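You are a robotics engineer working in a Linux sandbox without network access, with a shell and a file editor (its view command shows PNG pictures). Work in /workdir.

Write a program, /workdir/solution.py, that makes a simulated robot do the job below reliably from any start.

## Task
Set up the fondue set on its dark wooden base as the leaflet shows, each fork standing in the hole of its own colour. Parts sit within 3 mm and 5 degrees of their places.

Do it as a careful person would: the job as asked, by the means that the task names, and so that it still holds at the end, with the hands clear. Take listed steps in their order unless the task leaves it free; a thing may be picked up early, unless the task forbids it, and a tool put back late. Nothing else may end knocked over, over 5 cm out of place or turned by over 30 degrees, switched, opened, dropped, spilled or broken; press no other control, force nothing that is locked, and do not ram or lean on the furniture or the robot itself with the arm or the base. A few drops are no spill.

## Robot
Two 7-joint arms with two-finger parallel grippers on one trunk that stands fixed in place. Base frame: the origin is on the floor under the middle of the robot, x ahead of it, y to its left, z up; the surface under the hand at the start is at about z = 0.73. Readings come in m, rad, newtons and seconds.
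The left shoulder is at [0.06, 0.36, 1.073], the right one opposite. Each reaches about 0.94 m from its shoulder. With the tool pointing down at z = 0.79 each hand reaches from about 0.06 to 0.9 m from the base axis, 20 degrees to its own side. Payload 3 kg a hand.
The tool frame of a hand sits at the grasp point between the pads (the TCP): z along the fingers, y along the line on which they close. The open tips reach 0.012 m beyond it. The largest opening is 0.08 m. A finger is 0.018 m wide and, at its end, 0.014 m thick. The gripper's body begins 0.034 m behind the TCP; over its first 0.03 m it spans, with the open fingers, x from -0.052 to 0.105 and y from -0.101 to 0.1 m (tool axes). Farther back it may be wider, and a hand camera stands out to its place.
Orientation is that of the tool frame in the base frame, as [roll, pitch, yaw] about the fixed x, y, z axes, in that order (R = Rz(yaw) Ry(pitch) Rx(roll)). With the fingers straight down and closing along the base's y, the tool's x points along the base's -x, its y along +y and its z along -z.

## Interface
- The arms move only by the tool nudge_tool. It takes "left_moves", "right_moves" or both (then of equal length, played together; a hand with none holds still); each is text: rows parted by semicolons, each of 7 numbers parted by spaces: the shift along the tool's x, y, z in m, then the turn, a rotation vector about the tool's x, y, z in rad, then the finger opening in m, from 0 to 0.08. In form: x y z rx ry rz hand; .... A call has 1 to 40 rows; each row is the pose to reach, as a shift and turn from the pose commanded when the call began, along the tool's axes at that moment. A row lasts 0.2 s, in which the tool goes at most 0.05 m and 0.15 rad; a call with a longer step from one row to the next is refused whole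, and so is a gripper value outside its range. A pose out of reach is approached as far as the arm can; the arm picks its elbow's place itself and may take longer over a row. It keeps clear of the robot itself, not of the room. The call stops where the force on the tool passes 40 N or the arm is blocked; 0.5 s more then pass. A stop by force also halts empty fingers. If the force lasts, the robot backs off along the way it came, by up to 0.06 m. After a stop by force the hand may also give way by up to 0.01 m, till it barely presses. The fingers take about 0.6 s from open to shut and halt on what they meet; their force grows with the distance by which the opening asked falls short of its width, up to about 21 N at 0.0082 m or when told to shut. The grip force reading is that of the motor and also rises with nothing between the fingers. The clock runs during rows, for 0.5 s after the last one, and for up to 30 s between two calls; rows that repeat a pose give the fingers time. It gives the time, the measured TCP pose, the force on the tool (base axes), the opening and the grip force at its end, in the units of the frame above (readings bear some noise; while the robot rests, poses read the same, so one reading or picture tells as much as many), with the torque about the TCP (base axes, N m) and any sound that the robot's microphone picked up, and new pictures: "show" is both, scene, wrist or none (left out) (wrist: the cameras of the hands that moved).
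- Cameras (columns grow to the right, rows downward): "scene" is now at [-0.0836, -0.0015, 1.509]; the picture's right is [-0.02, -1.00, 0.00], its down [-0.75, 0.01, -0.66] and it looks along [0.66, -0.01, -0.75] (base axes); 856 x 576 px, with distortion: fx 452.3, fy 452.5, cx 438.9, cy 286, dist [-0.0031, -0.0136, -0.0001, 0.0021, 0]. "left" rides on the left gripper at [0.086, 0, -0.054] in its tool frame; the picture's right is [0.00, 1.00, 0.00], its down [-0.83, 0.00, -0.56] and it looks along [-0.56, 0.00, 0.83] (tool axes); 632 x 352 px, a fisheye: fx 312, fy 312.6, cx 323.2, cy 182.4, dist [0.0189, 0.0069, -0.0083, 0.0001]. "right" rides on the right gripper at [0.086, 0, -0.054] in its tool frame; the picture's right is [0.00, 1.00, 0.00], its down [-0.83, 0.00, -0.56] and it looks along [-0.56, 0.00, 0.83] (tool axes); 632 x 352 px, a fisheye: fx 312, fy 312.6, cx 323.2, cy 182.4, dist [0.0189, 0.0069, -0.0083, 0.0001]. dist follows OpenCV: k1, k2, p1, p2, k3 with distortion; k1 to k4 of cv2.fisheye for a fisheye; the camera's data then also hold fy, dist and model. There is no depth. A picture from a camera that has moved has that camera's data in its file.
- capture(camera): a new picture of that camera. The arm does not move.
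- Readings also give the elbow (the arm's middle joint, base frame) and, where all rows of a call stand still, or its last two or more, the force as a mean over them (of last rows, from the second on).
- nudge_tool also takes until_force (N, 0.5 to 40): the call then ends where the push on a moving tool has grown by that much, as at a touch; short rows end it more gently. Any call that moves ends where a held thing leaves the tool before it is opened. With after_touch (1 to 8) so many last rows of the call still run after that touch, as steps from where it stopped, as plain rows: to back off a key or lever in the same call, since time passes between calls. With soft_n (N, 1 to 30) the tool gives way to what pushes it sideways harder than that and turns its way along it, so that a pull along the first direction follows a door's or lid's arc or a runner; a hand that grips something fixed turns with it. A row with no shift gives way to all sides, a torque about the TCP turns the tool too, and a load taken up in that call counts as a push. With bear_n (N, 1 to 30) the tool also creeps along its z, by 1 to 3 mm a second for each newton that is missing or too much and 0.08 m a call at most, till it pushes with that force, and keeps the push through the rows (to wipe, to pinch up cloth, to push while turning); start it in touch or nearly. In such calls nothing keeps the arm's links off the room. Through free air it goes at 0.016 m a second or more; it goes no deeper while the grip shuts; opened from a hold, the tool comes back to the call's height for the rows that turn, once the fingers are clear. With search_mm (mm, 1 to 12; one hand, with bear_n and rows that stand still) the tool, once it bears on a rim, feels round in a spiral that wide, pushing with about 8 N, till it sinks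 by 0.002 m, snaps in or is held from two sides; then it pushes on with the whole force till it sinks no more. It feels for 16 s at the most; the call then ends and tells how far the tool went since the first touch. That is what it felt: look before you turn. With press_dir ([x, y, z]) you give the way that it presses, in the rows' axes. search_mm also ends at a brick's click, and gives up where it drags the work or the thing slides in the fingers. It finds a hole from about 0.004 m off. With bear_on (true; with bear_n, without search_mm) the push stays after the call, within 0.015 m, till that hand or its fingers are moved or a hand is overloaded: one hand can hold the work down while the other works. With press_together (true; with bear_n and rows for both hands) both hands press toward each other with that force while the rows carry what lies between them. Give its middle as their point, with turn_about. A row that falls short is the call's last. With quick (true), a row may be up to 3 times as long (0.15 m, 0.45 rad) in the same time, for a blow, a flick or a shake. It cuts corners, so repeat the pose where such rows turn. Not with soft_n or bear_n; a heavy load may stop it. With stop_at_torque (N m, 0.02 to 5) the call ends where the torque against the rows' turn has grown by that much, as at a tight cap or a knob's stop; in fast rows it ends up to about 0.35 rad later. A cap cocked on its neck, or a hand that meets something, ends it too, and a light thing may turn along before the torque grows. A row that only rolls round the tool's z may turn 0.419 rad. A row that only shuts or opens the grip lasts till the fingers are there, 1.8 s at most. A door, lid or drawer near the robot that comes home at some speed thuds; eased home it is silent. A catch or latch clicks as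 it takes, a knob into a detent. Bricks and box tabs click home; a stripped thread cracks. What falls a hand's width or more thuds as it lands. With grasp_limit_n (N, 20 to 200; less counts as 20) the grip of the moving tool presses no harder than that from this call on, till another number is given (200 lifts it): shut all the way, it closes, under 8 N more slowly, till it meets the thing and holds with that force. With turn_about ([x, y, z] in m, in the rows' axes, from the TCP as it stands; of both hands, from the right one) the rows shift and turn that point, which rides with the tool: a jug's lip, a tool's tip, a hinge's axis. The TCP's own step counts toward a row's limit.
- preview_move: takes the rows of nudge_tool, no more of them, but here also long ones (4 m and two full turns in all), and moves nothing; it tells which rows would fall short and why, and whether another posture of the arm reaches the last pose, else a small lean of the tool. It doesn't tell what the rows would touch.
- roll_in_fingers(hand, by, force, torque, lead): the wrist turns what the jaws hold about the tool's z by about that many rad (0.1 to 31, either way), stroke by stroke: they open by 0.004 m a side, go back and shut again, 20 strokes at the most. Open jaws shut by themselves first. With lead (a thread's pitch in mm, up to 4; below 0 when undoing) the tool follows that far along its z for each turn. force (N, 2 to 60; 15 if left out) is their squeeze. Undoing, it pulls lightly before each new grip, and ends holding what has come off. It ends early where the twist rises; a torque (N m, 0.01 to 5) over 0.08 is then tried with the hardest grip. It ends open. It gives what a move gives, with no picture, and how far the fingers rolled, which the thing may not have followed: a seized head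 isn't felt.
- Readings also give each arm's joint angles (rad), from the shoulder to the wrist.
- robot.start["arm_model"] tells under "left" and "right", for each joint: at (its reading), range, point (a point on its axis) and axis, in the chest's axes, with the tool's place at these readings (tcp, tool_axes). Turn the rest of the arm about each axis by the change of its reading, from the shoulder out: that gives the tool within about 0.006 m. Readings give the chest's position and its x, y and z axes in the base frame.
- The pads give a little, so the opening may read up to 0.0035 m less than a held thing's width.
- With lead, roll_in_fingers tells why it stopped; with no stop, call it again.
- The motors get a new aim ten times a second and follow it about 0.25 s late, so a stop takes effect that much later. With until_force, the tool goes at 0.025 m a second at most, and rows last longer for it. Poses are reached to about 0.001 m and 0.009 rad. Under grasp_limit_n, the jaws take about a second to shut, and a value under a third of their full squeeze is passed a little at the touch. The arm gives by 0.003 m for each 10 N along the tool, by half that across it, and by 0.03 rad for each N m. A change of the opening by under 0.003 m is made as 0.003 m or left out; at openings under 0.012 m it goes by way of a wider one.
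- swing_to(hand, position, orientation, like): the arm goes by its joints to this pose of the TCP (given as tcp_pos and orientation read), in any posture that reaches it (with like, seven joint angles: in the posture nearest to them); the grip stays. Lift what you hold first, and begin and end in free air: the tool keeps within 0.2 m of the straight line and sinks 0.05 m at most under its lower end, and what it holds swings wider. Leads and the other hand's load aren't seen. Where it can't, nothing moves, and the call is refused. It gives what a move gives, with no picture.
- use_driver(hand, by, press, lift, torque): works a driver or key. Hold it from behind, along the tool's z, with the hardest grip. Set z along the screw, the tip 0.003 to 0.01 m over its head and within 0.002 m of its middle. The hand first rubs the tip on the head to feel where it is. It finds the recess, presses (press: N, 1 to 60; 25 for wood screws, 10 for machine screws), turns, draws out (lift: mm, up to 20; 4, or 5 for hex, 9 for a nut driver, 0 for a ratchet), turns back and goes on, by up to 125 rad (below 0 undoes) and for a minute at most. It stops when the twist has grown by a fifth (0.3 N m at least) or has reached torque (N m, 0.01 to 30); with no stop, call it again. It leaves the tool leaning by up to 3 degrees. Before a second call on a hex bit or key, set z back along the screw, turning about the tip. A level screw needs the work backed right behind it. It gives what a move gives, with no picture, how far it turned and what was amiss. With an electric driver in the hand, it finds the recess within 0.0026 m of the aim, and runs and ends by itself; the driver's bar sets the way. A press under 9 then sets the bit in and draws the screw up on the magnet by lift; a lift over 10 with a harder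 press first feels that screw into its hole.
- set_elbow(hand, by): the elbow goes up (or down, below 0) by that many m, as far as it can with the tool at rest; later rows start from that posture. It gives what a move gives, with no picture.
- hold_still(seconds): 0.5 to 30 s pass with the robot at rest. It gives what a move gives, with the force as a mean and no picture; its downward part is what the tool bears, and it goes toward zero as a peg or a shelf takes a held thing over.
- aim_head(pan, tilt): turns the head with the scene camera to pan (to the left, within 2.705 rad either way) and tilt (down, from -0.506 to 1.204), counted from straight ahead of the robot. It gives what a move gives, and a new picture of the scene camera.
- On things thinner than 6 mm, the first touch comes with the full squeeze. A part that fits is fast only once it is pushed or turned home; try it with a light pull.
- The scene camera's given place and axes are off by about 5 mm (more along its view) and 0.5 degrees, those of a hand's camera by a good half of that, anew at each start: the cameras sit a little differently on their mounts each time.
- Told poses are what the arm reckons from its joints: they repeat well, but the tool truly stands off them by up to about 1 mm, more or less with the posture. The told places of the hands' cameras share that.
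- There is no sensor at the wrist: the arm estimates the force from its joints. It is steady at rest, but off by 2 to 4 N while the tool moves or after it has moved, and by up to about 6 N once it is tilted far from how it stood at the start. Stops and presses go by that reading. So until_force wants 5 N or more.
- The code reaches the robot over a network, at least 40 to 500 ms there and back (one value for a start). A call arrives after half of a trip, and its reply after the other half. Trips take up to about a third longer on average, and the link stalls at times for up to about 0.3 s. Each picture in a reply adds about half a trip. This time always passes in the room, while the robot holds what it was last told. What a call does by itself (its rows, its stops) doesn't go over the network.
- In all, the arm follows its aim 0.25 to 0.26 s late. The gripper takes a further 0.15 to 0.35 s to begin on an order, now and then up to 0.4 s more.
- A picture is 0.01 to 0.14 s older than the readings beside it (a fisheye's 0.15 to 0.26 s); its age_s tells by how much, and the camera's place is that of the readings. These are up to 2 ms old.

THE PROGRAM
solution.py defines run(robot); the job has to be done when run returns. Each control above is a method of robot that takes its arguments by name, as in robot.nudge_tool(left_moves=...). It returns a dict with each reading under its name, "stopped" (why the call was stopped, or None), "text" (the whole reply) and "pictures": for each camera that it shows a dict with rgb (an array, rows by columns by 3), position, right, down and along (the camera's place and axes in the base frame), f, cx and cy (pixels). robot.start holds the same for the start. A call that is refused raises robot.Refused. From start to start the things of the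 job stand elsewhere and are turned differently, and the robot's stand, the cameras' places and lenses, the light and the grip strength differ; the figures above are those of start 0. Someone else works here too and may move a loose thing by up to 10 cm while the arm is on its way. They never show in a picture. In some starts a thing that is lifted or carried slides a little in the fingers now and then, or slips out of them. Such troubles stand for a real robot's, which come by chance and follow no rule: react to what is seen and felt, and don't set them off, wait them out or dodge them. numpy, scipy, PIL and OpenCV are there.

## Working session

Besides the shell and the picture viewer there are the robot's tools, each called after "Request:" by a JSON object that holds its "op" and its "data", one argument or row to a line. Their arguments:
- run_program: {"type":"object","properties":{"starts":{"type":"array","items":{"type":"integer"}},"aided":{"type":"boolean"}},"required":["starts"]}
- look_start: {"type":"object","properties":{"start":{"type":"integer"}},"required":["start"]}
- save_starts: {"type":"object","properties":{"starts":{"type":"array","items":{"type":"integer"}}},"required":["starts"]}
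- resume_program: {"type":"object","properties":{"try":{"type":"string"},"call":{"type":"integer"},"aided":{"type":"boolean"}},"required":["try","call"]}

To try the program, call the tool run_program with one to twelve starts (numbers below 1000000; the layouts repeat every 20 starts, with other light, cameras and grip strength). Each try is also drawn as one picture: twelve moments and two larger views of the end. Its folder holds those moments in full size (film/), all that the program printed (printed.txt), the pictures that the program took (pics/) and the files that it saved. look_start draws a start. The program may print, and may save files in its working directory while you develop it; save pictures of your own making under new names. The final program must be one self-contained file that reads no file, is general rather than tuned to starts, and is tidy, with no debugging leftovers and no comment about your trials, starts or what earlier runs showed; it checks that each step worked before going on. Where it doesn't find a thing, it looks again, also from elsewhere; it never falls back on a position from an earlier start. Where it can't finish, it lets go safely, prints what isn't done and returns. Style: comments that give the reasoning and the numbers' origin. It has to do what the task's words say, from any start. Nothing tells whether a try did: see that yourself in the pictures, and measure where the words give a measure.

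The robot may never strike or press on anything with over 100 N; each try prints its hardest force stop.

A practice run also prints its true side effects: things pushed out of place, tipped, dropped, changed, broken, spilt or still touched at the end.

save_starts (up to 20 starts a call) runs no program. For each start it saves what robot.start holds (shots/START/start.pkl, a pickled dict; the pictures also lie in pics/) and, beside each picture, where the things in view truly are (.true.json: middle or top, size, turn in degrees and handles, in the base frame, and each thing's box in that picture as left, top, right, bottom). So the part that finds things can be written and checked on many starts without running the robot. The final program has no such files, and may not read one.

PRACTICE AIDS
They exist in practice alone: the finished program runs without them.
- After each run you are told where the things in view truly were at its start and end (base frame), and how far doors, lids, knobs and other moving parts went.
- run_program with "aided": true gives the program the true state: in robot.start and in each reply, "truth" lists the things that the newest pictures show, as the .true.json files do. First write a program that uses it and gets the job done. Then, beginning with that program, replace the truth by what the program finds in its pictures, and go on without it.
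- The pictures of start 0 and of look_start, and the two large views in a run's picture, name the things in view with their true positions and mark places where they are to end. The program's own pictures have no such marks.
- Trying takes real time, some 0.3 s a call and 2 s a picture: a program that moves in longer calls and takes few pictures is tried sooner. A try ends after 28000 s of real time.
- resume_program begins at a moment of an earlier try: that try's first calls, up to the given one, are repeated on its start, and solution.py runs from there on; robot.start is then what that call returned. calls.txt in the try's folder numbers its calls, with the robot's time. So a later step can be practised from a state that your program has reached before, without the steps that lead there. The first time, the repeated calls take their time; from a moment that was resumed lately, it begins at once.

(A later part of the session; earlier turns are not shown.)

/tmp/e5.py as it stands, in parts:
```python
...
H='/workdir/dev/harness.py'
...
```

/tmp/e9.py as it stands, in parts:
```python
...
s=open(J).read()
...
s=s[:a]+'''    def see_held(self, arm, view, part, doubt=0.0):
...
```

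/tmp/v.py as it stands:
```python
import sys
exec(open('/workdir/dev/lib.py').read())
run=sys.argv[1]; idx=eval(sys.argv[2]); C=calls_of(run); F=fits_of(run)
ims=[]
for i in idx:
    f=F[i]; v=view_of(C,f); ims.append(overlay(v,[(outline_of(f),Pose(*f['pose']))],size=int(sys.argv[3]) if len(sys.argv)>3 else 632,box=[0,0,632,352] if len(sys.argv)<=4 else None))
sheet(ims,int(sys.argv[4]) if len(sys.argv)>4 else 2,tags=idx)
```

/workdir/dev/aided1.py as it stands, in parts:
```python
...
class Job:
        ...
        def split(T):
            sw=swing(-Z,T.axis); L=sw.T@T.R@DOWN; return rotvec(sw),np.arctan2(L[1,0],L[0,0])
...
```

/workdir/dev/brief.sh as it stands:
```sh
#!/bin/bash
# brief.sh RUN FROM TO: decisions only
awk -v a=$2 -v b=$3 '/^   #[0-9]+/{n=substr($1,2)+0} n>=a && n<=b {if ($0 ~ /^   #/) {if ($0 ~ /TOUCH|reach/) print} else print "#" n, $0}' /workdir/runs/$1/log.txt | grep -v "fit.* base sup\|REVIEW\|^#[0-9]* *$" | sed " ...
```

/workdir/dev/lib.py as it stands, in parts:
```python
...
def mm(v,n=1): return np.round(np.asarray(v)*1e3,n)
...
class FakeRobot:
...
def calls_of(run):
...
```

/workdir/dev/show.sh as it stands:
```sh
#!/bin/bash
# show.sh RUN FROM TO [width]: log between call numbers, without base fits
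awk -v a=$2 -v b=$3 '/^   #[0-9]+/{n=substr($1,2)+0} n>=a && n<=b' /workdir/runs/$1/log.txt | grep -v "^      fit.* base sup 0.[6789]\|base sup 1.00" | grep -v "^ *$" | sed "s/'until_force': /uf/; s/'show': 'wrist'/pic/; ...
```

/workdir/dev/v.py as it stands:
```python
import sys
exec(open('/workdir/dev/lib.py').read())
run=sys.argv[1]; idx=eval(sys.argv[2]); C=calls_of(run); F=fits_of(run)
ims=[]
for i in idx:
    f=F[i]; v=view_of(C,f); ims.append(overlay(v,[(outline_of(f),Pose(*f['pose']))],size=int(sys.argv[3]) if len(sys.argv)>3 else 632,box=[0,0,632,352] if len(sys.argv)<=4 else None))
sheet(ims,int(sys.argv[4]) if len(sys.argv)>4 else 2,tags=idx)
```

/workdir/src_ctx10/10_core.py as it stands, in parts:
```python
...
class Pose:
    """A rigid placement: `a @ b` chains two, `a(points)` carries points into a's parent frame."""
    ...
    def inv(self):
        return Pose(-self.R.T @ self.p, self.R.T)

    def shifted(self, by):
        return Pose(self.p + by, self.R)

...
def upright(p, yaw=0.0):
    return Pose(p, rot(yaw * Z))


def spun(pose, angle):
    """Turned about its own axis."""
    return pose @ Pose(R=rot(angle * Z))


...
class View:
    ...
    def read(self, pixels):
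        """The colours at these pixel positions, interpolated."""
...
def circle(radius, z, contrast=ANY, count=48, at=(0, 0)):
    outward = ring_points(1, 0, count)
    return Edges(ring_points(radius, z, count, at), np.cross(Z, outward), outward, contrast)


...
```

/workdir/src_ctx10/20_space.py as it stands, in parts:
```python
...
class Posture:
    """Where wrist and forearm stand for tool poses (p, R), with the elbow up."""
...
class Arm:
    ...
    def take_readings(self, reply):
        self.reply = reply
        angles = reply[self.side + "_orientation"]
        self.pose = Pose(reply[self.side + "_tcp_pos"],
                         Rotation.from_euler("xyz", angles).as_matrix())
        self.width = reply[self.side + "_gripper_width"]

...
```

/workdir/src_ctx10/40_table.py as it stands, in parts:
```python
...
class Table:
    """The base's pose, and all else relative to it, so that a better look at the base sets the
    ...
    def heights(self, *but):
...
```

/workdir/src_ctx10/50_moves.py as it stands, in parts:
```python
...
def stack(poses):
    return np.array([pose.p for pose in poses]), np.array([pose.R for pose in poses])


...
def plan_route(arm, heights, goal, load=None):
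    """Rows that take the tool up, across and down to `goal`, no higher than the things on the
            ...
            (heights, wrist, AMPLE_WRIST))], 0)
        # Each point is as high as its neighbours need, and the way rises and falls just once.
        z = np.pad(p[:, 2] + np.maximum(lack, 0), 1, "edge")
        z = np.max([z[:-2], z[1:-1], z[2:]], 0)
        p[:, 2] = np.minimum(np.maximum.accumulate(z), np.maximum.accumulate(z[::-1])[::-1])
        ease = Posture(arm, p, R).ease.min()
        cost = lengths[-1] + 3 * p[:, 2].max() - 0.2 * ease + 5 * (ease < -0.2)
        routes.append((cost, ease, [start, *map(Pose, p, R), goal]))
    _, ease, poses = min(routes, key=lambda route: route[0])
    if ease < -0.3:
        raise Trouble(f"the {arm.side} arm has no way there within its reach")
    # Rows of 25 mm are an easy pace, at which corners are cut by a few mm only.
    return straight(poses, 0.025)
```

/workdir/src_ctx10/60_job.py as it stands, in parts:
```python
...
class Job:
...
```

View /workdir/start0/pics/000_scene.png

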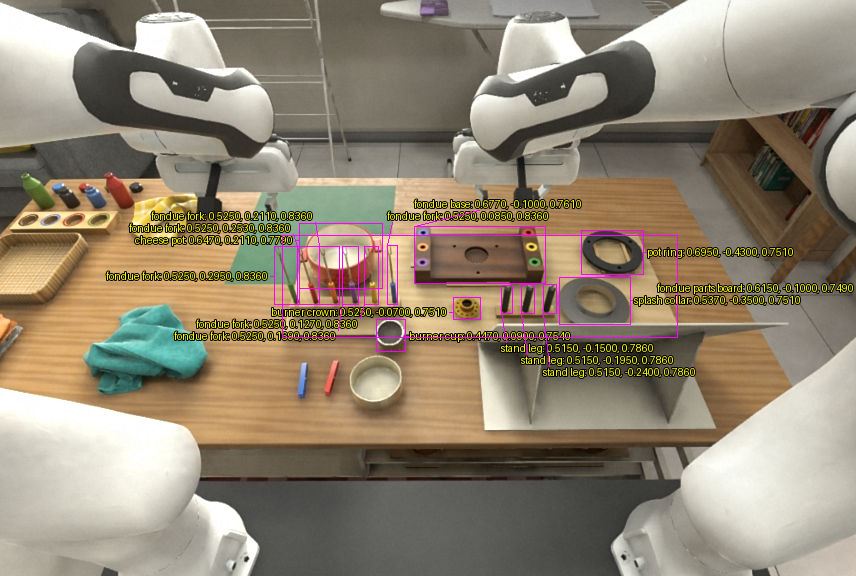

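```bash
cd /workdir; grep -n "fit\[20[5-9]\]\|fit\[21[0-9]\]\|fit\[22[0-9]\]\|HAND_OVER\|GRASP" runs/020_start105/log.txt | sed -n '1,200p' | awk -F: '$1>560' | cut -c1-210 | head -50; python dev/v.py 020_start105 "[208,209,210,211,212,226]" 400 3
```

```text
578:   GRASP fork right score 1.00 merit -0.78 lean 0 grip [  0.   0. 175.] target [-127.    0.   10.]
607:   GRASP fork left score 0.87 merit -0.27 lean 30 grip [  0.   0. 175.] target [-127.   50.   10.]
635:   GRASP fork left score 1.00 merit 1.19 lean 0 grip [  0.  -0. 175.] target [227. 152.   0.]
662:   GRASP fork right score 0.66 merit -0.15 lean 0 grip [  0.   0. 175.] target [-127.   50.   10.]
711:   GRASP fork left score 1.00 merit 1.10 lean 0 grip [  0.  -0. 175.] target [127. -50.  10.]
740:      fit[205] fork sup 0.86 view 1.00 p [654.6 162.7 743.2] d [ 1.2  0.4 -0.3] tilt 76.2 yaw -88.9 marks 0.78/26 | vs truth [ 0.4 -0.6  0.3] tilt 77.0 yaw -82.0
744:      fit[206] fork sup 0.81 view 0.71 p [654.7 162.5 743.8] d [ 0.2 -0.2  0.6] tilt 76.2 yaw -89.1 loose marks 0.64/32 | vs truth [ 0.5 -0.2  0.9] tilt 77.0 yaw -82.0
746:   GRASP fork left score 1.00 merit 0.85 lean 30 HANDOVER grip [-1. 10. 75.] target [193. 156. 295.]
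750:      fit[207] fork sup 0.78 view 1.00 p [655.1 164.2 811.5] d [1.  1.  3.2] tilt 78.4 yaw -88.9 held tcp [-0.6  5.5 73.7] best 0.78 [ 0. -0. -0.] marks 1.00/28 | vs truth [ 0.1 -0.4  1. ] tilt 77.0 yaw -82
751:HAND_OVER 
754:      fit[208] fork sup 0.78 view 1.00 p [ 519.8   94.9 1034.9] d [0.2 0.  0.1] tilt 74.8 yaw -8.0 held tcp [-0.6  5.4 73.7] best 0.78 [-0.  0. -0.] marks 0.82/28 | vs truth [-0.   0.3  0.4] tilt 73.0 yaw 6
756:      fit[209] fork sup 0.68 view 1.00 p [ 521.5   95.2 1039.9] d [1.7 0.3 5. ] tilt 78.3 yaw -8.3 loose marks 0.90/10 | vs truth [ 0.9 -0.8 -0.5] tilt 73.0 yaw 6.0
758:      fit[210] fork sup 0.69 view 0.98 p [ 522.8   94.5 1040.8] d [ 1.3 -0.7  0.9] tilt 78.7 yaw -8.7 loose marks 0.75/20 NOSHOW | vs truth [ 1.4 -1.5 -0.1] tilt 73.0 yaw 6.0
759:   GRASP fork right score 0.63 merit 0.34 lean 49 grip [  0.   0. 175.] target [127. -50.  10.]
765:      fit[211] fork sup 0.31 view 1.00 p [ 523.8   94.2 1105.7] d [-0.  0.  0.] tilt 78.7 yaw 81.2 kept tcp [  0.2   1.5 174.5] best 0.76 [-3.2 -2.1 -9.4] marks 0.28/32 NOSHOW | vs truth [ 2.2 -1.8 -0.2] ti
770:      fit[212] fork sup 0.22 view 1.00 p [724.7  27.8 814. ] d [ 0. -0.  0.] tilt 0.2 yaw -90.1 kept tcp [  0.2   1.5 174.5] best 0.35 [6.4 9.4 0.2] marks 0.42/32 NOSHOW | vs truth [-2.   0.1  1. ] tilt 6.0
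771:      fit[213] base sup 0.91 view 0.39 p [676.  -99.6 739.6] d [ 0.2 -0.1 -0.2] tilt 0.0 yaw 90.0 
773:      fit[214] fork sup 0.13 view 1.00 p [725.3  27.  794.3] d [ 0. -0.  0.] tilt 0.2 yaw -90.1 kept tcp [  0.2   1.5 174.5] best 0.41 [3.9 9.7 0.2] marks 0.33/32 NOSHOW | vs truth [-2.4 -0.7  1.3] tilt 6.0
774:      fit[215] base sup 0.89 view 0.39 p [676.1 -99.8 739.5] d [ 0.2 -0.2 -0.1] tilt 0.0 yaw 90.0 
776:      fit[216] fork sup 0.11 view 1.00 p [726.6  27.2 788.5] d [ 0. -0.  0.] tilt 0.2 yaw -90.1 kept tcp [  0.2   1.5 174.5] best 0.46 [3.6 3.7 0. ] marks 0.33/32 NOSHOW | vs truth [-2.2 -0.5  0.5] tilt 6.0
777:      fit[217] base sup 0.91 view 0.39 p [676.  -99.7 739.4] d [-0.1  0.1 -0.1] tilt 0.0 yaw 90.0 
780:      fit[218] fork sup 0.16 view 1.00 p [726.1  27.2 814.6] d [ 0.  0. -0.] tilt 0.2 yaw -90.1 kept tcp [  0.2   1.5 174.9] best 0.39 [3.5 6.6 0.1] marks 0.39/32 NOSHOW | vs truth [-2.6 -0.6  0.6] tilt 6.0
781:      fit[219] base sup 0.91 view 0.39 p [675.8 -99.6 739.2] d [-0.3  0.1 -0.2] tilt 0.0 yaw 90.0 
783:      fit[220] fork sup 0.12 view 1.00 p [726.3  27.1 793.2] d [ 0. -0.  0.] tilt 0.3 yaw -90.1 kept tcp [  0.2   1.5 174.9] best 0.45 [4.2 3.3 0. ] marks 0.27/32 NOSHOW | vs truth [-2.5 -0.6  0.2] tilt 6.0
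784:      fit[221] base sup 0.90 view 0.39 p [675.9 -99.9 739.3] d [ 0.1 -0.3  0.1] tilt 0.0 yaw 90.0 
786:      fit[222] fork sup 0.11 view 1.00 p [725.3  27.3 788.5] d [ 0. -0.  0.] tilt 0.2 yaw -90.1 kept tcp [  0.2   1.5 174.9] best 0.48 [ 4.  10.1  0.2] marks 0.27/32 NOSHOW | vs truth [-2.4 -0.5  0.5] tilt 
787:      fit[223] base sup 0.89 view 0.39 p [675.9 -99.7 739.4] d [0.1 0.2 0.1] tilt 0.0 yaw 90.0 
789:      fit[224] fork sup 0.07 view 1.00 p [726.3  27.  787.8] d [ 0. -0.  0.] tilt 0.2 yaw -90.1 kept tcp [  0.2   1.5 174.9] best 0.46 [ 4.  10.2  0.2] marks 0.20/32 NOSHOW | vs truth [-2.5 -0.7  0.8] tilt 
790:      fit[225] base sup 0.93 view 0.38 p [676.  -99.8 739.3] d [ 0.1 -0.  -0.1] tilt 0.0 yaw 89.9 
811:      fit[226] fork sup 0.70 view 0.94 p [729.6  21.3 814.7] d [ 2.7 -6.2  0.1] tilt 1.8 yaw -90.0 held tcp [ -1.4   1.1 175.1] best 0.70 [ 0. -0. -0.] marks 0.89/26 | vs truth [-0.1  0.8  0.7] tilt 2.0 yaw
812:      fit[227] base sup 0.97 view 0.41 p [675.5 -99.5 739.6] d [-0.5  0.2  0.2] tilt 0.0 yaw 89.9 
814:      fit[228] fork sup 0.57 view 0.94 p [725.4  28.1 794.2] d [-0.  0. -0.] tilt 0.4 yaw -90.0 kept tcp [ -1.4   1.1 175.1] best 0.58 [ 0.4 -1.2  0. ] marks 0.85/26 | vs truth [0.  0.9 0.2] tilt 4.0 yaw -9
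815:      fit[229] base sup 0.91 view 0.39 p [675.9 -99.6 739.6] d [ 0.3 -0.1  0. ] tilt 0.0 yaw 90.0 
1001:   GRASP fork left score 0.67 merit -0.11 lean 0 grip [  0.   0. 175.] target [127.  -0.  10.]
1035:   GRASP fork left score 0.77 merit 0.82 lean 2 HANDOVER grip [  4.   7. 110.] target [194. 156. 295.]
1040:HAND_OVER 
1047:   GRASP fork right score 0.67 merit -0.56 lean 47 grip [  0.   0. 175.] target [127.   0.  10.]
1104:   GRASP fork left score 0.02 merit 0.02 lean 1 HANDOVER grip [ 4.  7. 75.] target [194. 159. 295.]
1110:HAND_OVER 
1117:   GRASP fork right score 0.67 merit -0.57 lean 47 grip [  0.   0. 175.] target [127.   0.  10.]
1157:   GRASP fork left score 1.00 merit 1.12 lean 27 HANDOVER grip [-1. 10. 40.] target [193. 159. 296.]
1162:HAND_OVER 
1169:   GRASP fork right score 0.67 merit -0.55 lean 46 grip [  0.   0. 175.] target [127.  -0.  10.]
1284:   GRASP fork left score 1.00 merit 0.37 lean 0 grip [  0.   0. 175.] target [127.  50.  10.]
```

View /tmp/a.png

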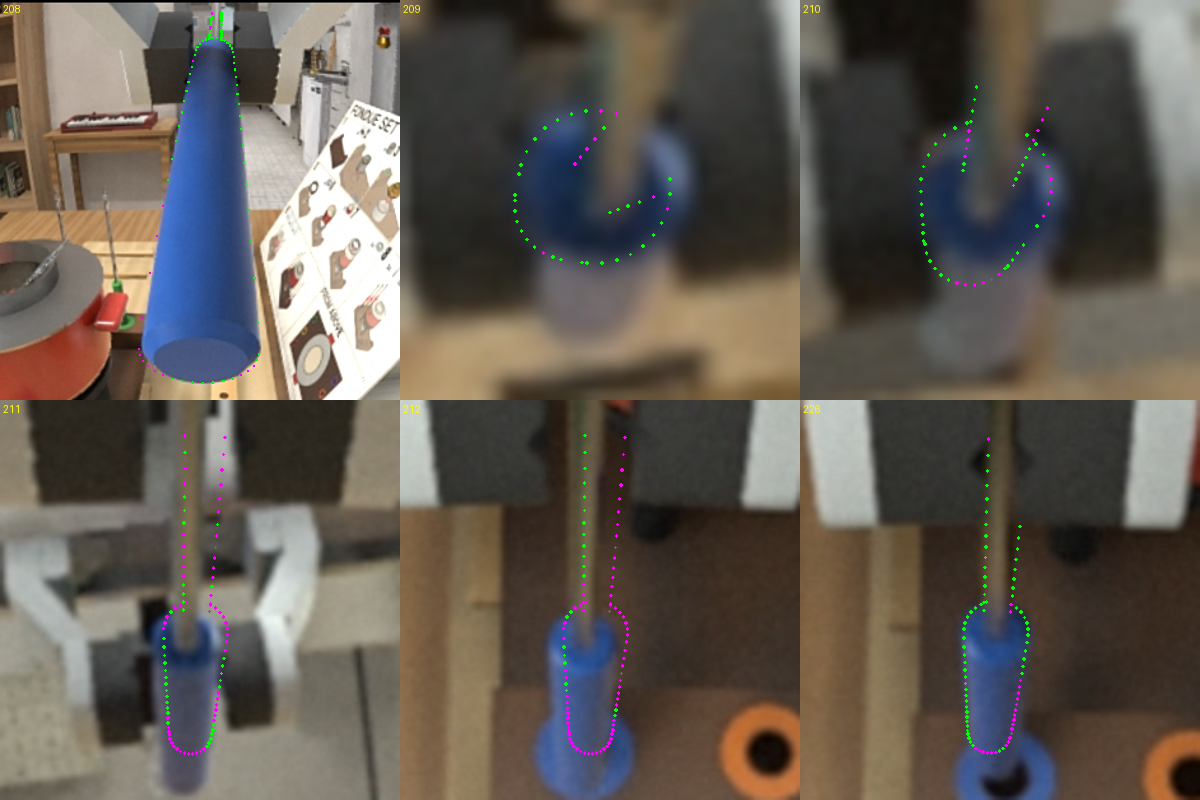

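```bash
cd /workdir; grep -l "left the tool" runs/*/log.txt runs/*/printed.txt 2>/dev/null; for f in runs/01[4-9]*/log.txt runs/02*/log.txt; do grep -H "left the tool\|slid too far\|slipped out" $f | grep -v "^[^ ]*:   #" | cut -c1-130; done; ls runs; cat dev/t_plan.py; cat dev/t_lying.py
```

```text
runs/014_start1/log.txt
runs/014_start4/log.txt
runs/016_start1/log.txt
runs/018_start110/log.txt
runs/018_start112/log.txt
runs/019_start115/log.txt
runs/011_start1/printed.txt
runs/014_start1/printed.txt
runs/014_start4/printed.txt
runs/016_start1/printed.txt
runs/018_start110/printed.txt
runs/018_start112/printed.txt
runs/014_start1/log.txt:fork: stopped in row 9 (right hand): the held thing left the tool; the commanded pose is now the measured 
runs/014_start4/log.txt:leg: stopped in row 7 (left hand): the held thing left the tool; the commanded pose is now the measured on
runs/014_start4/log.txt:fork: stopped in row 11 (right hand): the held thing left the tool; the commanded pose is now the measured
runs/016_start1/log.txt:cup: stopped in row 6 (right hand): the held thing left the tool; the commanded pose is now the measured o
runs/016_start1/log.txt:fork: the fork has slid too far in the fingers to be carried
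runs/016_start1/log.txt:fork: the fork has slid too far in the fingers to be carried
runs/016_start4/log.txt:fork: the fork has slid too far in the fingers to be carried
runs/018_start110/log.txt:cup: stopped in row 5 (right hand): the held thing left the tool; the commanded pose is now the measured
runs/018_start112/log.txt:cup: stopped in row 8 (right hand): the held thing left the tool; the commanded pose is now the measured
runs/018_start112/log.txt:leg: the leg has slid too far in the fingers to be carried
runs/018_start112/log.txt:fork: stopped in row 3 (left hand): the held thing left the tool; the commanded pose is now the measured
runs/019_start115/log.txt:cup: stopped in row 8 (right hand): the held thing left the tool; the commanded pose is now the measured
runs/019_start115/log.txt:fork: stopped in row 15 (right hand): the held thing left the tool; the commanded pose is now the measur
runs/019_start115/log.txt:fork: the fork has slid too far in the fingers to be carried
runs/019_start115/log.txt:fork: stopped in row 4 (left hand): the held thing left the tool; the commanded pose is now the measured
002_start1
003_start4
004_start24
005_start24
006_start0
007_start0
009_start0
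010_start0
010_start8
011_start1
011_start2
011_start3
011_start8
012_start4
013_start3
014_start1
014_start19
014_start4
014_start8
015_start0
016_start1
016_start19
016_start4
017_start19
018_start106
018_start110
018_start112
019_start115
019_start116
020_start105
exec(open('/workdir/dev/lib.py').read())
def world(n):
    B=true_base(n); T=Table(B,B@upright([-.2,.327,-.009],np.pi))
    for t in true_things(n):
        k=NAMES.get(t['name'])
        if k and k.circles:
            R=rot(np.radians(t['yaw'])*Z)
            if t['tilt']>3: R=rot(B.R[:,0]*np.radians(t['tilt'])*(-1 if B.inv()(t['centre'])[1]>0.1 else 1))@R
            T.parts.append(type(k)(B.inv()@Pose(np.array(t['centre'])-R[:,2]*k.height/2,R)))
    T.parts+=[Leg(Pose(p)) for p in LEG_SLOTS]+[Fork(Pose(p)) for p in FORK_SLOTS]
    return T
def job_of(n):
    job=Job(FakeRobot(start_of(n))); T=job.table=world(n); job.steps=[]
    for k,z in ((Cup,.0097),(Crown,.0395),(Leg,0),(Ring,.0894),(Pot,.093),(Collar,.1645)):
        for p,h in zip(T.of(k),LEG_HOLES[::-1]): p.seat=Pose(z*Z if z else h-.008*Z); job.steps.append(p)
    F=T.of(Fork)
    for f,h in (((4,2),(1,1),(5,0),(0,5),(3,4),(2,3)) if n!=4 else ((5,0),(1,1),(4,2),(2,3),(3,4),(0,5))): F[f].seat=Pose(FORK_HOLES[h]-.035*Z); job.steps.append(F[f])
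    return job
if __name__=='__main__':
  for n in eval(sys.argv[1]):
    job=job_of(n); T=job.table; out=[]; t0=time.time()
    for part in job.steps:
        for again in range(3):
            pl=job.plan(part)
            if pl.score<=0: out.append(part.name+' NONE'); part.pose=part.seat; break
            part.pose=T.base.inv()@pl.target; done=np.linalg.norm(part.pose.p-part.seat.p)<.001
            out.append('%s%s%s%.1f'%(part.name[:2],'' if done else '*',pl.arm.side[0].upper(),pl.score))
            if done: break
    print(n,' '.join(out),'%.0fs'%(time.time()-t0),flush=True)
import sys; args=sys.argv[1:]; __name__='x'
exec(open('/workdir/dev/t_plan.py').read())
rng=np.random.default_rng(int(args[0])); count={}
for trial in range(int(args[1])):
    n=int(rng.integers(20)); job=job_of(n); T=job.table; k=8+int(rng.integers(6))
    for p in job.steps[:k]: p.pose=p.seat
    f=job.steps[k]; floor=T.heights(*T.of((Fork,Ring,Pot,Collar)))
    others=KDTree(np.concatenate([(T.base@p.pose)(p.surface) for p in T.standing(f)]))
    while True:
        a,b=f.pose.p,f.seat.p; t=rng.random(); foot=a+t*(b-a)+rng.normal(size=3)*.03; way=heading(rng.random()*6.283)
        place=T.base(foot*(1,1,0)+.03*way+.005*Z); pose=resting(floor,f,place,way,place+Z*.4+.001*X)
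        if others.query(pose(f.surface))[0].min()>.001 and pose.tilt>.5: break
    f.pose=T.base.inv()@pose; f.fallen=f.askew=True; t0=time.time(); pl=job.plan(f)
    kind='none' if pl.score<=0 else 'hand' if pl.to_hand_over else 'lay' if pl.sideways else 'direct'
    if kind=='none':
        near=sorted((q for q in T.of(Fork) if q is not f),key=lambda q:np.linalg.norm(q.pose.p-f.pose.p))[:3]
        if job.plan(f,near).score>.3: kind='room'
    count[kind]=count.get(kind,0)+1
    if kind!='hand' or pl.score<.3: print(n,k,kind,'%.2f'%pl.score,mm(f.pose.p,0),mm(f.pose(f.height*Z),0),'z %.0f'%(1e3*(pl.source.inv()@pl.tool).p[2]),'%.0fs'%(time.time()-t0),flush=True)
print(count)
```

```bash
cd /workdir; ls runs/020_start105/ | tr '\n' ' '; dev/show.sh 020_start105 255 268 170; dev/brief.sh 020_start105 440 456 170
```

```text
calls.txt calls_00.pkl calls_01.pkl calls_02.pkl calls_03.pkl calls_04.pkl calls_05.pkl calls_06.pkl calls_07.pkl calls_08.pkl calls_09.pkl film film.png fits.pkl log.txt pics printed.txt solution.py state_014.pkl state_027.pkl state_028.pkl state_041.pkl state_053.pkl state_064.pkl state_075.pkl state_087.pkl state_100.pkl state_114.pkl state_124.pkl state_149.pkl state_187.pkl state_196.pkl state_205.pkl state_212.pkl state_218.pkl state_225.pkl state_232.pkl state_249.pkl state_260.pkl state_273.pkl state_285.pkl state_297.pkl state_318.pkl state_394.pkl state_404.pkl state_410.pkl state_415.pkl state_419.pkl state_423.pkl state_427.pkl state_437.pkl state_460.pkl state_490.pkl state_513.pkl state_518.pkl state_523.pkl state_528.pkl state_534.pkl  #255 t1353 R rows 9 {uf8, pic} -> p [ 677.2 -228.5 968.2] F [-1.9 -0.4 2.1] w 2.8 e7/0 
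 fit[161] fork sup 0.73 view 0.98 p [ 678.1 -226.6 793.1] d [-0. 0. 0.] tilt 0.1 yaw 89.8 kept tcp [ -2.1 -0.2 175.2] best 0.76 [ 0.3 -0.1 -0. ] marks 1.00/30 | vs truth 
 #256 t1355 R rows 4 {uf8, pic} -> p [ 677.4 -229.4 962.9] F [-3.4 0.6 1.7] w 2.8 e7/0 
 fit[163] fork sup 0.71 view 0.98 p [ 678.3 -227.6 787.6] d [-0. 0. 0.] tilt 0.1 yaw 89.8 kept tcp [ -2.1 -0.2 175.2] best 0.80 [ 0.4 -2.1 -0. ] marks 0.97/30 | vs truth 
 #257 t1362 R rows 32 {uf6} -> p [ 677.3 -228.3 923.8] F [-0.8 1.8 2.1] w 2.8 TOUCH e8/0 
 #258 t1364 R rows 1 {} -> p [ 677. -228.6 924.6] F [-0.5 1.7 1.6] w 2.8 e8/0 
 #259 t1365 R rows 3 {} -> p [ 677. -228.6 924.7] F [-0.6 1.6 1.7] w 17.8 e8/0 
 #260 t1368 R rows 9 {pic} -> p [ 676.7 -228.7 994.8] F [-0.5 0.7 0.2] w 17.8 e5/0 
 fit[166] fork sup 0.86 view 0.72 p [ 678.4 -226.3 749. ] d [0.3 0.7 0.1] tilt 0.2 yaw 89.8 marks 0.95/42 | vs truth [ 1.3 1. -0. ] tilt 0.0 yaw -90.0
 => fork off [ 0.9 -0.1 0.1] tilt 0.2 yaw 0.0 misfit 0.31
CARRY fork
 plan fork left score 0.85 merit -0.32 lean 30 grip [ 0. 0. 175.] target [-127. 50. 10.]
 #261 t1370 L rows 3 {} -> p [ 419.3 619.7 1121.1] F [-1. 1.1 0.5] w 18.2 e2/0 
 #262 t1376 R rows 23 {} -> p [ 421.3 -620.5 1120.6] F [-1.6 -0.8 2.4] w 17.8 e41/-2 
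 #263 t1381 L rows 17 {pic} -> p [526.3 295.1 983.4] F [-0.1 1.4 -2.2] w 18.2 e21/-1 
 fit[167] fork sup 0.97 view 0.73 p [524.8 294.8 738.9] d [-3.6 -0.9 -0.1] tilt 0.1 yaw 89.8 marks 0.94/36 | vs truth [-0.1 -0.2 -0.1] tilt 0.0 yaw 90.0
 plan fork left score 0.87 merit -0.27 lean 30 grip [ 0. 0. 175.] target [-127. 50. 10.]
 GRASP fork left score 0.87 merit -0.27 lean 30 grip [ 0. 0. 175.] target [-127. 50. 10.]
 #264 t1386 L rows 18 {uf8} -> p [525.5 294.8 913.8] F [ 0.5 0.2 -0.6] w 18.2 e31/-1 
 #265 t1388 L rows 3 {} -> p [525.6 294.8 914. ] F [ 0.5 0.3 -0.4] w 8.0 e31/-1 
 #266 t1391 L rows 11 {pic} -> p [524.9 295.1 978.8] F [ 0.1 2.4 -2.2] w 8.0 e20/0 
 fit[168] fork sup 0.86 view 1.00 p [523.3 295.3 804.2] d [-0.3 0. 0. ] tilt 0.4 yaw 89.9 held tcp [ 0.1 -0. 175.1] best 0.88 [ 0. -0. 0.] marks 0.98/52 | vs truth [-0. 0
INSERT fork
INSERT fork
 #267 t1393 L rows 1 {} -> p [525.8 295. 978.9] F [ 0.6 0.5 -2.7] w 8.0 e20/0 
 #268 t1394 L rows 3 {} -> p [524.8 294.9 978.7] F [ 0.5 0.8 -1.3] w 22.0 e20/-1 
#440 fit[297] sup 0.82 view 1.00 p [649.1 70.7 743. ] tilt 88.3 yaw 127.6 marks 0.84/32 |  [-1. -0.1 0.9] tilt 90.0 yaw 127.0
#440 plan left score 0.81 lean 2 HANDOVER grip [ -0. 8. 110.] target [194. 156. 295.]
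#441 fit[298] sup 0.73 view 0.71 p [648.8 70. 742.9] tilt 88.3 yaw 127.6 loose marks 0.75/32 |  [-1.4 -0.8 0.7] tilt 90.0 yaw 127.0
#441 plan left score 0.77 lean 2 HANDOVER grip [ 4. 7. 110.] target [194. 156. 295.]
#441 GRASP left score 0.77 lean 2 HANDOVER grip [ 4. 7. 110.] target [194. 156. 295.]
#444 fit[299] sup 0.97 view 0.49 p [648.1 69.1 812.1] tilt 91.2 yaw 157.4 held tcp [ 3. 5.2 110.9] marks 0.89/11 |  [-2.1 -1.7 2.1] tilt 90.0 yaw 128.0
#444 HAND_OVER 
#445 fit[300] sup 0.84 view 0.49 p [ 518.7 92.8 1033.9] tilt 75.0 yaw 30.5 kept tcp [ 3. 5.2 110.9] marks 0.71/11 |  [-0.5 2.1 1. ] tilt 74.0 yaw -11.0
#446 fit[301] sup 0.77 view 0.64 p [ 523.5 92.7 1035.4] tilt 75.7 yaw 29.6 loose marks 0.91/15 NOSHOW |  [1.2 1.7 1.2] tilt 74.0 yaw -12.0
#447 fit[302] sup 0.59 view 0.63 p [ 523.9 93. 1036.6] tilt 76.6 yaw 29.5 loose marks 1.00/13 NOSHOW |  [2.4 1.7 1.1] tilt 74.0 yaw -12.0
#447 GRASP right score 0.67 lean 47 grip [ 0. 0. 175.] target [127. 0. 10.]
#452 fit[303] sup 0.96 view 1.00 p [ 524.3 90.7 1095.9] tilt 74.2 yaw 89.2 held tcp [ -1.3 0. 174.6] marks 0.94/32 |  [ 1.5 1.4 -0.7] tilt 74.0 yaw -13.0
#452 INSERT fork
#454 INSERT fork
```

```bash
cd /workdir; for f in runs/014_start1 runs/014_start4 runs/016_start1 runs/018_start110 runs/018_start112 runs/019_start115; do echo == $f; grep -B3 "^   #.*left the tool" $f/log.txt | grep "^   #\|^INSERT\|^HAND" | cut -c1-100; done; dev/show.sh 020_start105 452 456 200
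```

```text
== runs/014_start1
== runs/014_start4
== runs/016_start1
== runs/018_start110
== runs/018_start112
== runs/019_start115
 #452 t2306 R rows 11 {pic} -> p [ 520.2 -77.4 1142.5] F [-4.8 2.7 -0.8] w 8.0 e7/0 
 fit[303] fork sup 0.96 view 1.00 p [ 524.3 90.7 1095.9] d [-0.3 -1.6 -6. ] tilt 74.2 yaw 89.2 held tcp [ -1.3 0. 174.6] best 0.96 [ 0. -0. 0.] marks 0.94/32 | vs truth [ 1.5 1.4 -0.7] tilt 74.0 yaw -
INSERT fork
 #453 t2312 L rows 25 {} -> p [ 418.3 619.6 1120.7] F [ 0.6 0.4 -1.2] w 17.8 e66/-7 
 #454 swing_to {'hand': 'left', 'position': [0.4183, 0.6196, 1.1207], 'orientation': [3.141, 0.002, -2.534], 'like': [-0.6, -0.4, 0.0, 2.3, 0.0, 1.0, 0.0]}
INSERT fork
 #455 t2324 R rows 40 {uf6} -> p [ 520.6 -77. 1022.5] F [-3.2 3.2 0. ] w 7.7 e1/0 
 #456 t2333 R rows 40 {uf6} -> p [520.3 -77. 903.4] F [-2.6 3.4 0.7] w 7.3 e9/0 
```

```bash
cd /workdir; for f in runs/014_start1 runs/014_start4 runs/016_start1 runs/018_start110 runs/018_start112 runs/019_start115; do echo == $f; awk '/^   #/{prev2=prev; prev=cur; cur=$0} /^(INSERT|CARRY|HAND_OVER)/{st=$0} /^   #.*left the tool/{print st; print substr(prev,1,85); print substr(cur,1,85)} /left the tool/ && !/^   #/ {print substr($0,1,30)}' $f/log.txt; done; grep -h "left the tool" runs/019_start115/log.txt | head -3 | cut -c1-600
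```

```text
== runs/014_start1
fork: stopped in row 9 (right 
== runs/014_start4
leg: stopped in row 7 (left ha
fork: stopped in row 11 (right
== runs/016_start1
cup: stopped in row 6 (right h
== runs/018_start110
cup: stopped in row 5 (right h
== runs/018_start112
cup: stopped in row 8 (right h
fork: stopped in row 3 (left h
== runs/019_start115
cup: stopped in row 8 (right h
fork: stopped in row 15 (right
fork: stopped in row 4 (left h
cup: stopped in row 8 (right hand): the held thing left the tool; the commanded pose is now the measured one
fork: stopped in row 15 (right hand): the held thing left the tool; the commanded pose is now the measured one
fork: stopped in row 4 (left hand): the held thing left the tool; the commanded pose is now the measured one
```

```bash
cd /workdir; for f in runs/014_start1 runs/014_start4 runs/016_start1 runs/018_start110 runs/018_start112 runs/019_start115; do echo == $f; awk '/^   #/{prev=cur; cur=$0} /^(INSERT|CARRY|HAND_OVER|   GRASP)/{st=substr($0,1,20)} /^   #.*stopped in row/{print st " | " substr(prev,4,75) " | " substr(cur,4,80)}' $f/log.txt; done
```

```text
== runs/014_start1
== runs/014_start4
== runs/016_start1
== runs/018_start110
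== runs/018_start112
== runs/019_start115
```

```bash
cd /workdir; for f in runs/014_start1 runs/014_start4 runs/016_start1 runs/018_start110 runs/018_start112 runs/019_start115; do echo == $f; python - $f <<'E'
import sys,re
L=open(sys.argv[1]+'/log.txt').read().split('\n')
for i,l in enumerate(L):
    if 'left the tool' in l and not l.startswith(' '):
        # go back to the last GRASP
        j=i
        while j>0 and not ('GRASP' in L[j] or L[j].startswith('CARRY')): j-=1
        rows=[x for x in L[j:i] if x.startswith('   #') or x.startswith('INSERT')]
        print(l[:34]); 
        for x in rows[-8:]: print('    ',re.sub(r' F \[.*?\]','',re.sub(r'\{.*?\}','',x))[:90])
E
done
```

```text
== runs/014_start1
fork: stopped in row 9 (right hand
        #115 t340 R rows 9  -> p [577.4 155.4 982.9] w 18.1  
        #116 t346 R rows 25  -> p [575.1 152.5 913.6] w 18.1  
        #117 t348 R rows 3  -> p [575.2 152.5 913.5] w 8.0  
        #118 t351 R rows 11  -> p [575.1 153.  977.6] w 8.0  
     INSERT fork
        #119 t354 R rows 36  -> p [ 547.5   57.2 1068.7] w 0.0 TOUCH clock: 353.9 | left_tcp_po
        #120 t356 R rows 3  -> p [ 547.5   57.3 1068.8] w 18.1  
        #121 t358 R rows 10  -> p [ 547.2   57.6 1138.5] w 18.1  
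== runs/014_start4
leg: stopped in row 7 (left hand):
        #107 t361 L rows 13  -> p [736.  145.2 873. ] w 29.9  
        #108 t366 L rows 19  -> p [735.7 144.8 802.8] w 29.9  
        #109 t368 L rows 3  -> p [735.6 144.9 802.7] w 15.0  
        #110 t370 L rows 7  -> p [736.4 143.7 843. ] w 0.0 TOUCH clock: 370.1 | left_tcp_pos: [
        #111 t372 L rows 3  -> p [736.5 143.7 843.1] w 29.9  
        #112 t375 L rows 10  -> p [735.9 143.9 912.5] w 29.9  
fork: stopped in row 11 (right han
        #228 t745 R rows 9  -> p [ 722.5 -137.1  983.9] w 18.0  
        #229 t750 R rows 18  -> p [ 723.6 -136.2  913.8] w 18.0  
        #230 t751 R rows 3  -> p [ 723.6 -136.2  914. ] w 8.2  
        #231 t754 R rows 11  -> p [ 723.5 -135.9  979.1] w 8.2  
     INSERT fork
        #232 t758 R rows 13  -> p [532.3 -90.3 988.8] w 0.0 TOUCH clock: 757.6 | left_tcp_pos: 
        #233 t759 R rows 3  -> p [532.  -89.9 988.9] w 18.0  
        #234 t762 R rows 9  -> p [ 532.1  -90.  1058.6] w 18.0  
== runs/016_start1
cup: stopped in row 6 (right hand)
        #18 t84 R rows 20  -> p [483.6 173.9 761.2] w 76.0  
        #19 t85 R rows 3  -> p [484.  173.6 761.2] w 55.9  
        #20 t87 R rows 8  -> p [483.  173.8 799.4] w 46.0 TOUCH clock: 87.1 | left_tcp_pos: [0.
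        #21 t89 R rows 3  -> p [483.2 173.9 799.5] w 76.4  
        #22 t92 R rows 9  -> p [483.1 173.5 869.1] w 76.4  
== runs/018_start110
cup: stopped in row 5 (right hand)
        #18 t90 R rows 19  -> p [545.8 -30.7 762.3] w 76.0 e22/-1 
        #19 t92 R rows 3  -> p [545.9 -30.8 762.4] w 55.9 e22/0 
        #20 t94 R rows 8  -> p [545.6 -31.  803.1] w 55.9 e23/0 
     INSERT cup
        #21 t96 R rows 13  -> p [628.9 -72.8 827.5] w 0.0 TOUCH e29/-2 clock: 96.2 | left_tcp_p
        #22 t98 R rows 3  -> p [628.9 -73.2 827.3] w 76.0 e29/-2 
        #23 t100 R rows 9  -> p [628.9 -72.7 897.6] w 76.0 e26/-1 
== runs/018_start112
cup: stopped in row 8 (right hand)
        #18 t92 R rows 20  -> p [466.8 209.9 767.4] w 75.9 e33/-3 
        #19 t94 R rows 3  -> p [466.5 209.7 767.3] w 54.3 e31/-2 
        #20 t96 R rows 8  -> p [466.1 209.8 807.2] w 44.4 TOUCH e34/-3 clock: 95.8 | left_tcp_p
        #21 t98 R rows 3  -> p [466.1 209.8 807.4] w 75.6 e34/-3 
        #22 t100 R rows 9  -> p [466.  210.1 877.4] w 75.6 e35/-3 
fork: stopped in row 3 (left hand)
        #173 t538 L rows 19  -> p [524.9 345.4 913.9] w 18.0 e1/0 
        #174 t539 L rows 3  -> p [525.  345.4 913.9] w 8.1 e1/0 
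        #175 t542 L rows 11  -> p [524.5 345.2 978.9] w 8.1 e0/0 
     INSERT fork
        #176 t547 L rows 22  -> p [574.6 -67.8 985.6] w 8.1 e21/0 
        #177 t548 L rows 7  -> p [ 601.4 -123.7  986.9] w 0.0 TOUCH e29/-2 clock: 548.4 | left_
        #178 t550 L rows 3  -> p [ 601.2 -123.6  987.2] w 18.0 e28/-2 
        #179 t552 L rows 9  -> p [ 601.6 -124.6 1056.7] w 18.0 e26/-2 
== runs/019_start115
cup: stopped in row 8 (right hand)
        #18 t99 R rows 20  -> p [480.4  31.7 760.4] w 76.0 e46/-4 
        #19 t101 R rows 3  -> p [480.4  31.7 760.5] w 55.6 e46/-4 
        #20 t103 R rows 8  -> p [481.3  31.7 800.6] w 7.6 TOUCH e43/-3 clock: 103.1 | left_tcp_
        #21 t105 R rows 3  -> p [481.   31.7 801. ] w 75.6 e43/-3 
        #22 t108 R rows 9  -> p [481.   31.9 870.4] w 75.6 e37/-2 
fork: stopped in row 15 (right han
        #355 t1675 R rows 19  -> p [577.4 176.2 914.1] w 17.6 e83/-22 
        #356 t1677 R rows 3  -> p [577.3 176.2 914. ] w 7.9 e83/-22 
        #357 t1680 R rows 11  -> p [577.6 176.2 979.3] w 7.9 e75/-19 
     INSERT fork
        #358 set_elbow 
        #359 t1686 R rows 27  -> p [530.4 -20.8 983.8] w 0.0 TOUCH e55/-5 clock: 1685.7 | left_
        #360 t1688 R rows 3  -> p [530.3 -21.1 983.7] w 18.0 e55/-5 
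        #361 t1690 R rows 10  -> p [ 530.   -21.5 1053.2] w 18.0 e37/-2 
fork: stopped in row 4 (left hand)
        #446 t2026 R rows 3  -> p [ 519.4   11.5 1073. ] w 17.5 e6/0 
        #447 t2028 R rows 8  -> p [ 520.1  -25.3 1132.5] w 17.5 e51/-3 
        #448 t2032 L rows 11  -> p [ 519.4   72.8 1149.7] w 7.2 e24/-1 
     INSERT fork
        #449 t2038 R rows 25  -> p [ 417.7 -619.8 1118.8] w 17.5 e206/-61 
        #450 t2040 L rows 24  -> p [ 544.9   32.1 1126.4] w 0.0 TOUCH e29/-2 clock: 2039.8 | le
        #451 t2042 L rows 3  -> p [ 544.6   32.1 1126.8] w 18.0 e29/-1 
        #452 t2044 L rows 10  -> p [ 544.6   31.9 1196.6] w 18.0 e23/-2 
```

```bash
cd /workdir; cat > dev/st.py <<'E'
exec(open('/workdir/dev/lib.py').read())
def _zp(p): return None if p is None else Pose(*p)
def job_at(run,n,call=None,C=None):
    """Job restored from state_n, arms read from `call`."""
    C=C or calls_of(run); s=Job(FakeRobot(C[0][2]))
    d=pickle.load(open(f'/workdir/runs/{run}/state_%03d.pkl'%n,'rb')); T=s.table=Table(_zp(d['base']),Pose()); T.leaflet=_zp(d['leaflet']); T.clutter=d['clutter']; s.head_error=_zp(d['head'])
    k=call or n
    while 'left_tcp_pos' not in C[k][2]: k-=1
    for a,(m,o) in zip(s.arms,d['arms']): a.mount_error=_zp(m); a.opening=o; a.take_readings(C[k][2])
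    T.parts=[globals()[q['kind']](_zp(q['pose'])) for q in d['parts']]
    for p,q in zip(T.parts,d['parts']): p.seat=_zp(q['seat']); p.tint=q['tint']; p.allowed=q['allowed']; p.lost=q['lost']; p.fallen=q['fallen']; p.askew=q.get('askew',False); p.rests_on=[T.parts[i] for i in q['rests']]
    s.steps=[T.parts[i] for i in d['steps']]
    return s,C
def draw_map(T,H,paths=(),out='/tmp/a.png',rods=()):
    h=H.heights[120:400,180:620]; im=cv2.applyColorMap(np.clip((h-.72)/.3*255,0,255).astype(np.uint8),cv2.COLORMAP_VIRIDIS); im=cv2.resize(im,None,fx=2,fy=2,interpolation=cv2.INTER_NEAREST)
    px=lambda p:np.int32(np.column_stack([(p[:,1]+1)/.0025-180,p[:,0]/.0025-120])*2)
    for p,c in zip(paths,[(0,0,255),(255,255,255),(0,255,255),(255,0,255),(0,128,255),(255,255,0)]*9): cv2.polylines(im,[px(np.array(p))],False,c,1,cv2.LINE_AA)
    for p in rods: cv2.polylines(im,[px(np.array(p))],False,(0,0,255),2,cv2.LINE_AA); cv2.circle(im,tuple(map(int,px(np.array(p))[0])),4,(255,255,255),-1)
    im=im[::-1,::-1]
    if out: cv2.imwrite(out,im)
    return im
E
cat > /tmp/r.py <<'E'
exec(open('/workdir/dev/st.py').read())
src=open('/workdir/src/50_moves.py').read().replace("    _, ease, poses = min(routes","    global RT; RT=routes\n    _, ease, poses = min(routes"); exec(src)
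job,C=job_at('020_start105',260,266); T=job.table
f=next(p for p in job.steps[9:] if p.misfit>1); arm=job.arms[0]
def tryit(arm,f,in_hand,goal):
    f.pose=None; f.in_hand=in_hand
    load=f.in_hand(f.skin)-.015*arm.pose.R[2]
    try: plan_route(arm,T.heights(),goal,load)
    except Trouble as t: print(t)
    for c,e,P in RT:
        p,R=stack(P); po=Posture(arm,p,R); k=np.argmin(po.ease)
        print('cost %.2f ease %.2f zmax %.3f at'%(c,e,p[:,2].max()),k,len(p),mm(p[k],0),'reach %.3f roll %.2f'%(po.reach[k],po.roll[k]))
ih=arm.pose.inv()@upright([.5233,.2953,.8042],np.radians(90))
for tn in (0,np.pi):
    goal=(T.base@spun(f.seat,tn)).shifted(.065*Z)@ih.inv(); print(mm(goal.p),Posture(arm,goal.p,goal.R).ease); tryit(arm,f,ih,goal)
E
python /tmp/r.py
```

```text
[ 629.7 -226.9  988.5] -3.833263537350484
the left arm has no way there within its reach
cost 10.57 ease -6.42 zmax 1.251 at 46 48 [ 630. -227. 1251.] reach 0.901 roll 0.86
cost 10.78 ease -6.42 zmax 1.251 at 64 66 [ 630. -227. 1251.] reach 0.901 roll 0.86
cost 10.69 ease -6.42 zmax 1.251 at 56 58 [ 630. -227. 1251.] reach 0.901 roll 0.86
cost 10.62 ease -6.42 zmax 1.251 at 50 52 [ 630. -227. 1251.] reach 0.901 roll 0.86
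cost 10.62 ease -6.42 zmax 1.251 at 50 52 [ 630. -227. 1251.] reach 0.901 roll 0.86
cost 10.69 ease -6.42 zmax 1.251 at 56 58 [ 630. -227. 1251.] reach 0.901 roll 0.86
cost 10.78 ease -6.42 zmax 1.251 at 64 66 [ 630. -227. 1251.] reach 0.901 roll 0.86
cost 10.70 ease -6.42 zmax 1.251 at 57 59 [ 630. -227. 1251.] reach 0.901 roll 0.86
cost 10.63 ease -6.42 zmax 1.251 at 51 53 [ 630. -227. 1251.] reach 0.901 roll 0.86
cost 10.59 ease -6.42 zmax 1.251 at 47 49 [ 630. -227. 1251.] reach 0.901 roll 0.86
cost 10.59 ease -6.42 zmax 1.251 at 47 49 [ 630. -227. 1251.] reach 0.901 roll 0.86
cost 10.63 ease -6.42 zmax 1.251 at 51 53 [ 630. -227. 1251.] reach 0.901 roll 0.86
cost 10.70 ease -6.42 zmax 1.251 at 57 59 [ 630. -227. 1251.] reach 0.901 roll 0.86
cost 10.78 ease -6.42 zmax 1.251 at 64 66 [ 630. -227. 1251.] reach 0.901 roll 0.86
cost 10.69 ease -6.42 zmax 1.251 at 56 58 [ 630. -227. 1251.] reach 0.901 roll 0.86
cost 10.62 ease -6.42 zmax 1.251 at 50 52 [ 630. -227. 1251.] reach 0.901 roll 0.86
cost 10.78 ease -7.18 zmax 1.251 at 44 52 [ 690. -189. 1251.] reach 0.923 roll 0.77
cost 11.10 ease -8.48 zmax 1.251 at 45 58 [ 750. -176. 1251.] reach 0.962 roll 0.71
cost 11.24 ease -8.69 zmax 1.251 at 53 66 [ 753. -185. 1251.] reach 0.969 roll 0.72
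[ 626.5 -226.5  988.5] 1.0
the left arm has no way there within its reach
cost 9.50 ease -1.06 zmax 1.252 at 71 73 [ 627. -226. 1252.] reach 0.740 roll -2.28
cost 9.71 ease -1.06 zmax 1.252 at 71 73 [ 627. -226. 1252.] reach 0.740 roll -2.28
cost 9.62 ease -1.06 zmax 1.252 at 71 73 [ 627. -226. 1252.] reach 0.740 roll -2.28
cost 9.55 ease -1.06 zmax 1.252 at 71 73 [ 627. -226. 1252.] reach 0.740 roll -2.28
cost 9.55 ease -1.06 zmax 1.252 at 71 73 [ 627. -226. 1252.] reach 0.740 roll -2.28
cost 9.62 ease -1.06 zmax 1.252 at 71 73 [ 627. -226. 1252.] reach 0.740 roll -2.28
cost 9.71 ease -1.06 zmax 1.251 at 71 73 [ 627. -226. 1251.] reach 0.740 roll -2.28
cost 9.63 ease -1.06 zmax 1.252 at 71 73 [ 627. -226. 1252.] reach 0.740 roll -2.28
cost 9.56 ease -1.06 zmax 1.252 at 71 73 [ 627. -226. 1252.] reach 0.740 roll -2.28
cost 9.52 ease -1.06 zmax 1.252 at 71 73 [ 627. -226. 1252.] reach 0.740 roll -2.28
cost 9.52 ease -1.06 zmax 1.252 at 71 73 [ 627. -226. 1252.] reach 0.740 roll -2.28
cost 9.56 ease -1.06 zmax 1.252 at 71 73 [ 627. -226. 1252.] reach 0.740 roll -2.28
cost 9.63 ease -1.06 zmax 1.252 at 71 73 [ 627. -226. 1252.] reach 0.740 roll -2.28
cost 9.71 ease -1.06 zmax 1.252 at 71 73 [ 627. -226. 1252.] reach 0.740 roll -2.28
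cost 9.62 ease -1.06 zmax 1.252 at 71 73 [ 627. -226. 1252.] reach 0.740 roll -2.28
cost 9.55 ease -1.06 zmax 1.252 at 71 73 [ 627. -226. 1252.] reach 0.740 roll -2.28
cost 9.76 ease -2.11 zmax 1.252 at 62 73 [ 690. -187. 1249.] reach 0.771 roll -1.99
cost 10.11 ease -3.52 zmax 1.252 at 57 73 [ 747. -176. 1244.] reach 0.814 roll -1.83
cost 10.36 ease -4.28 zmax 1.251 at 56 73 [ 778. -176. 1243.] reach 0.836 roll -1.81
```

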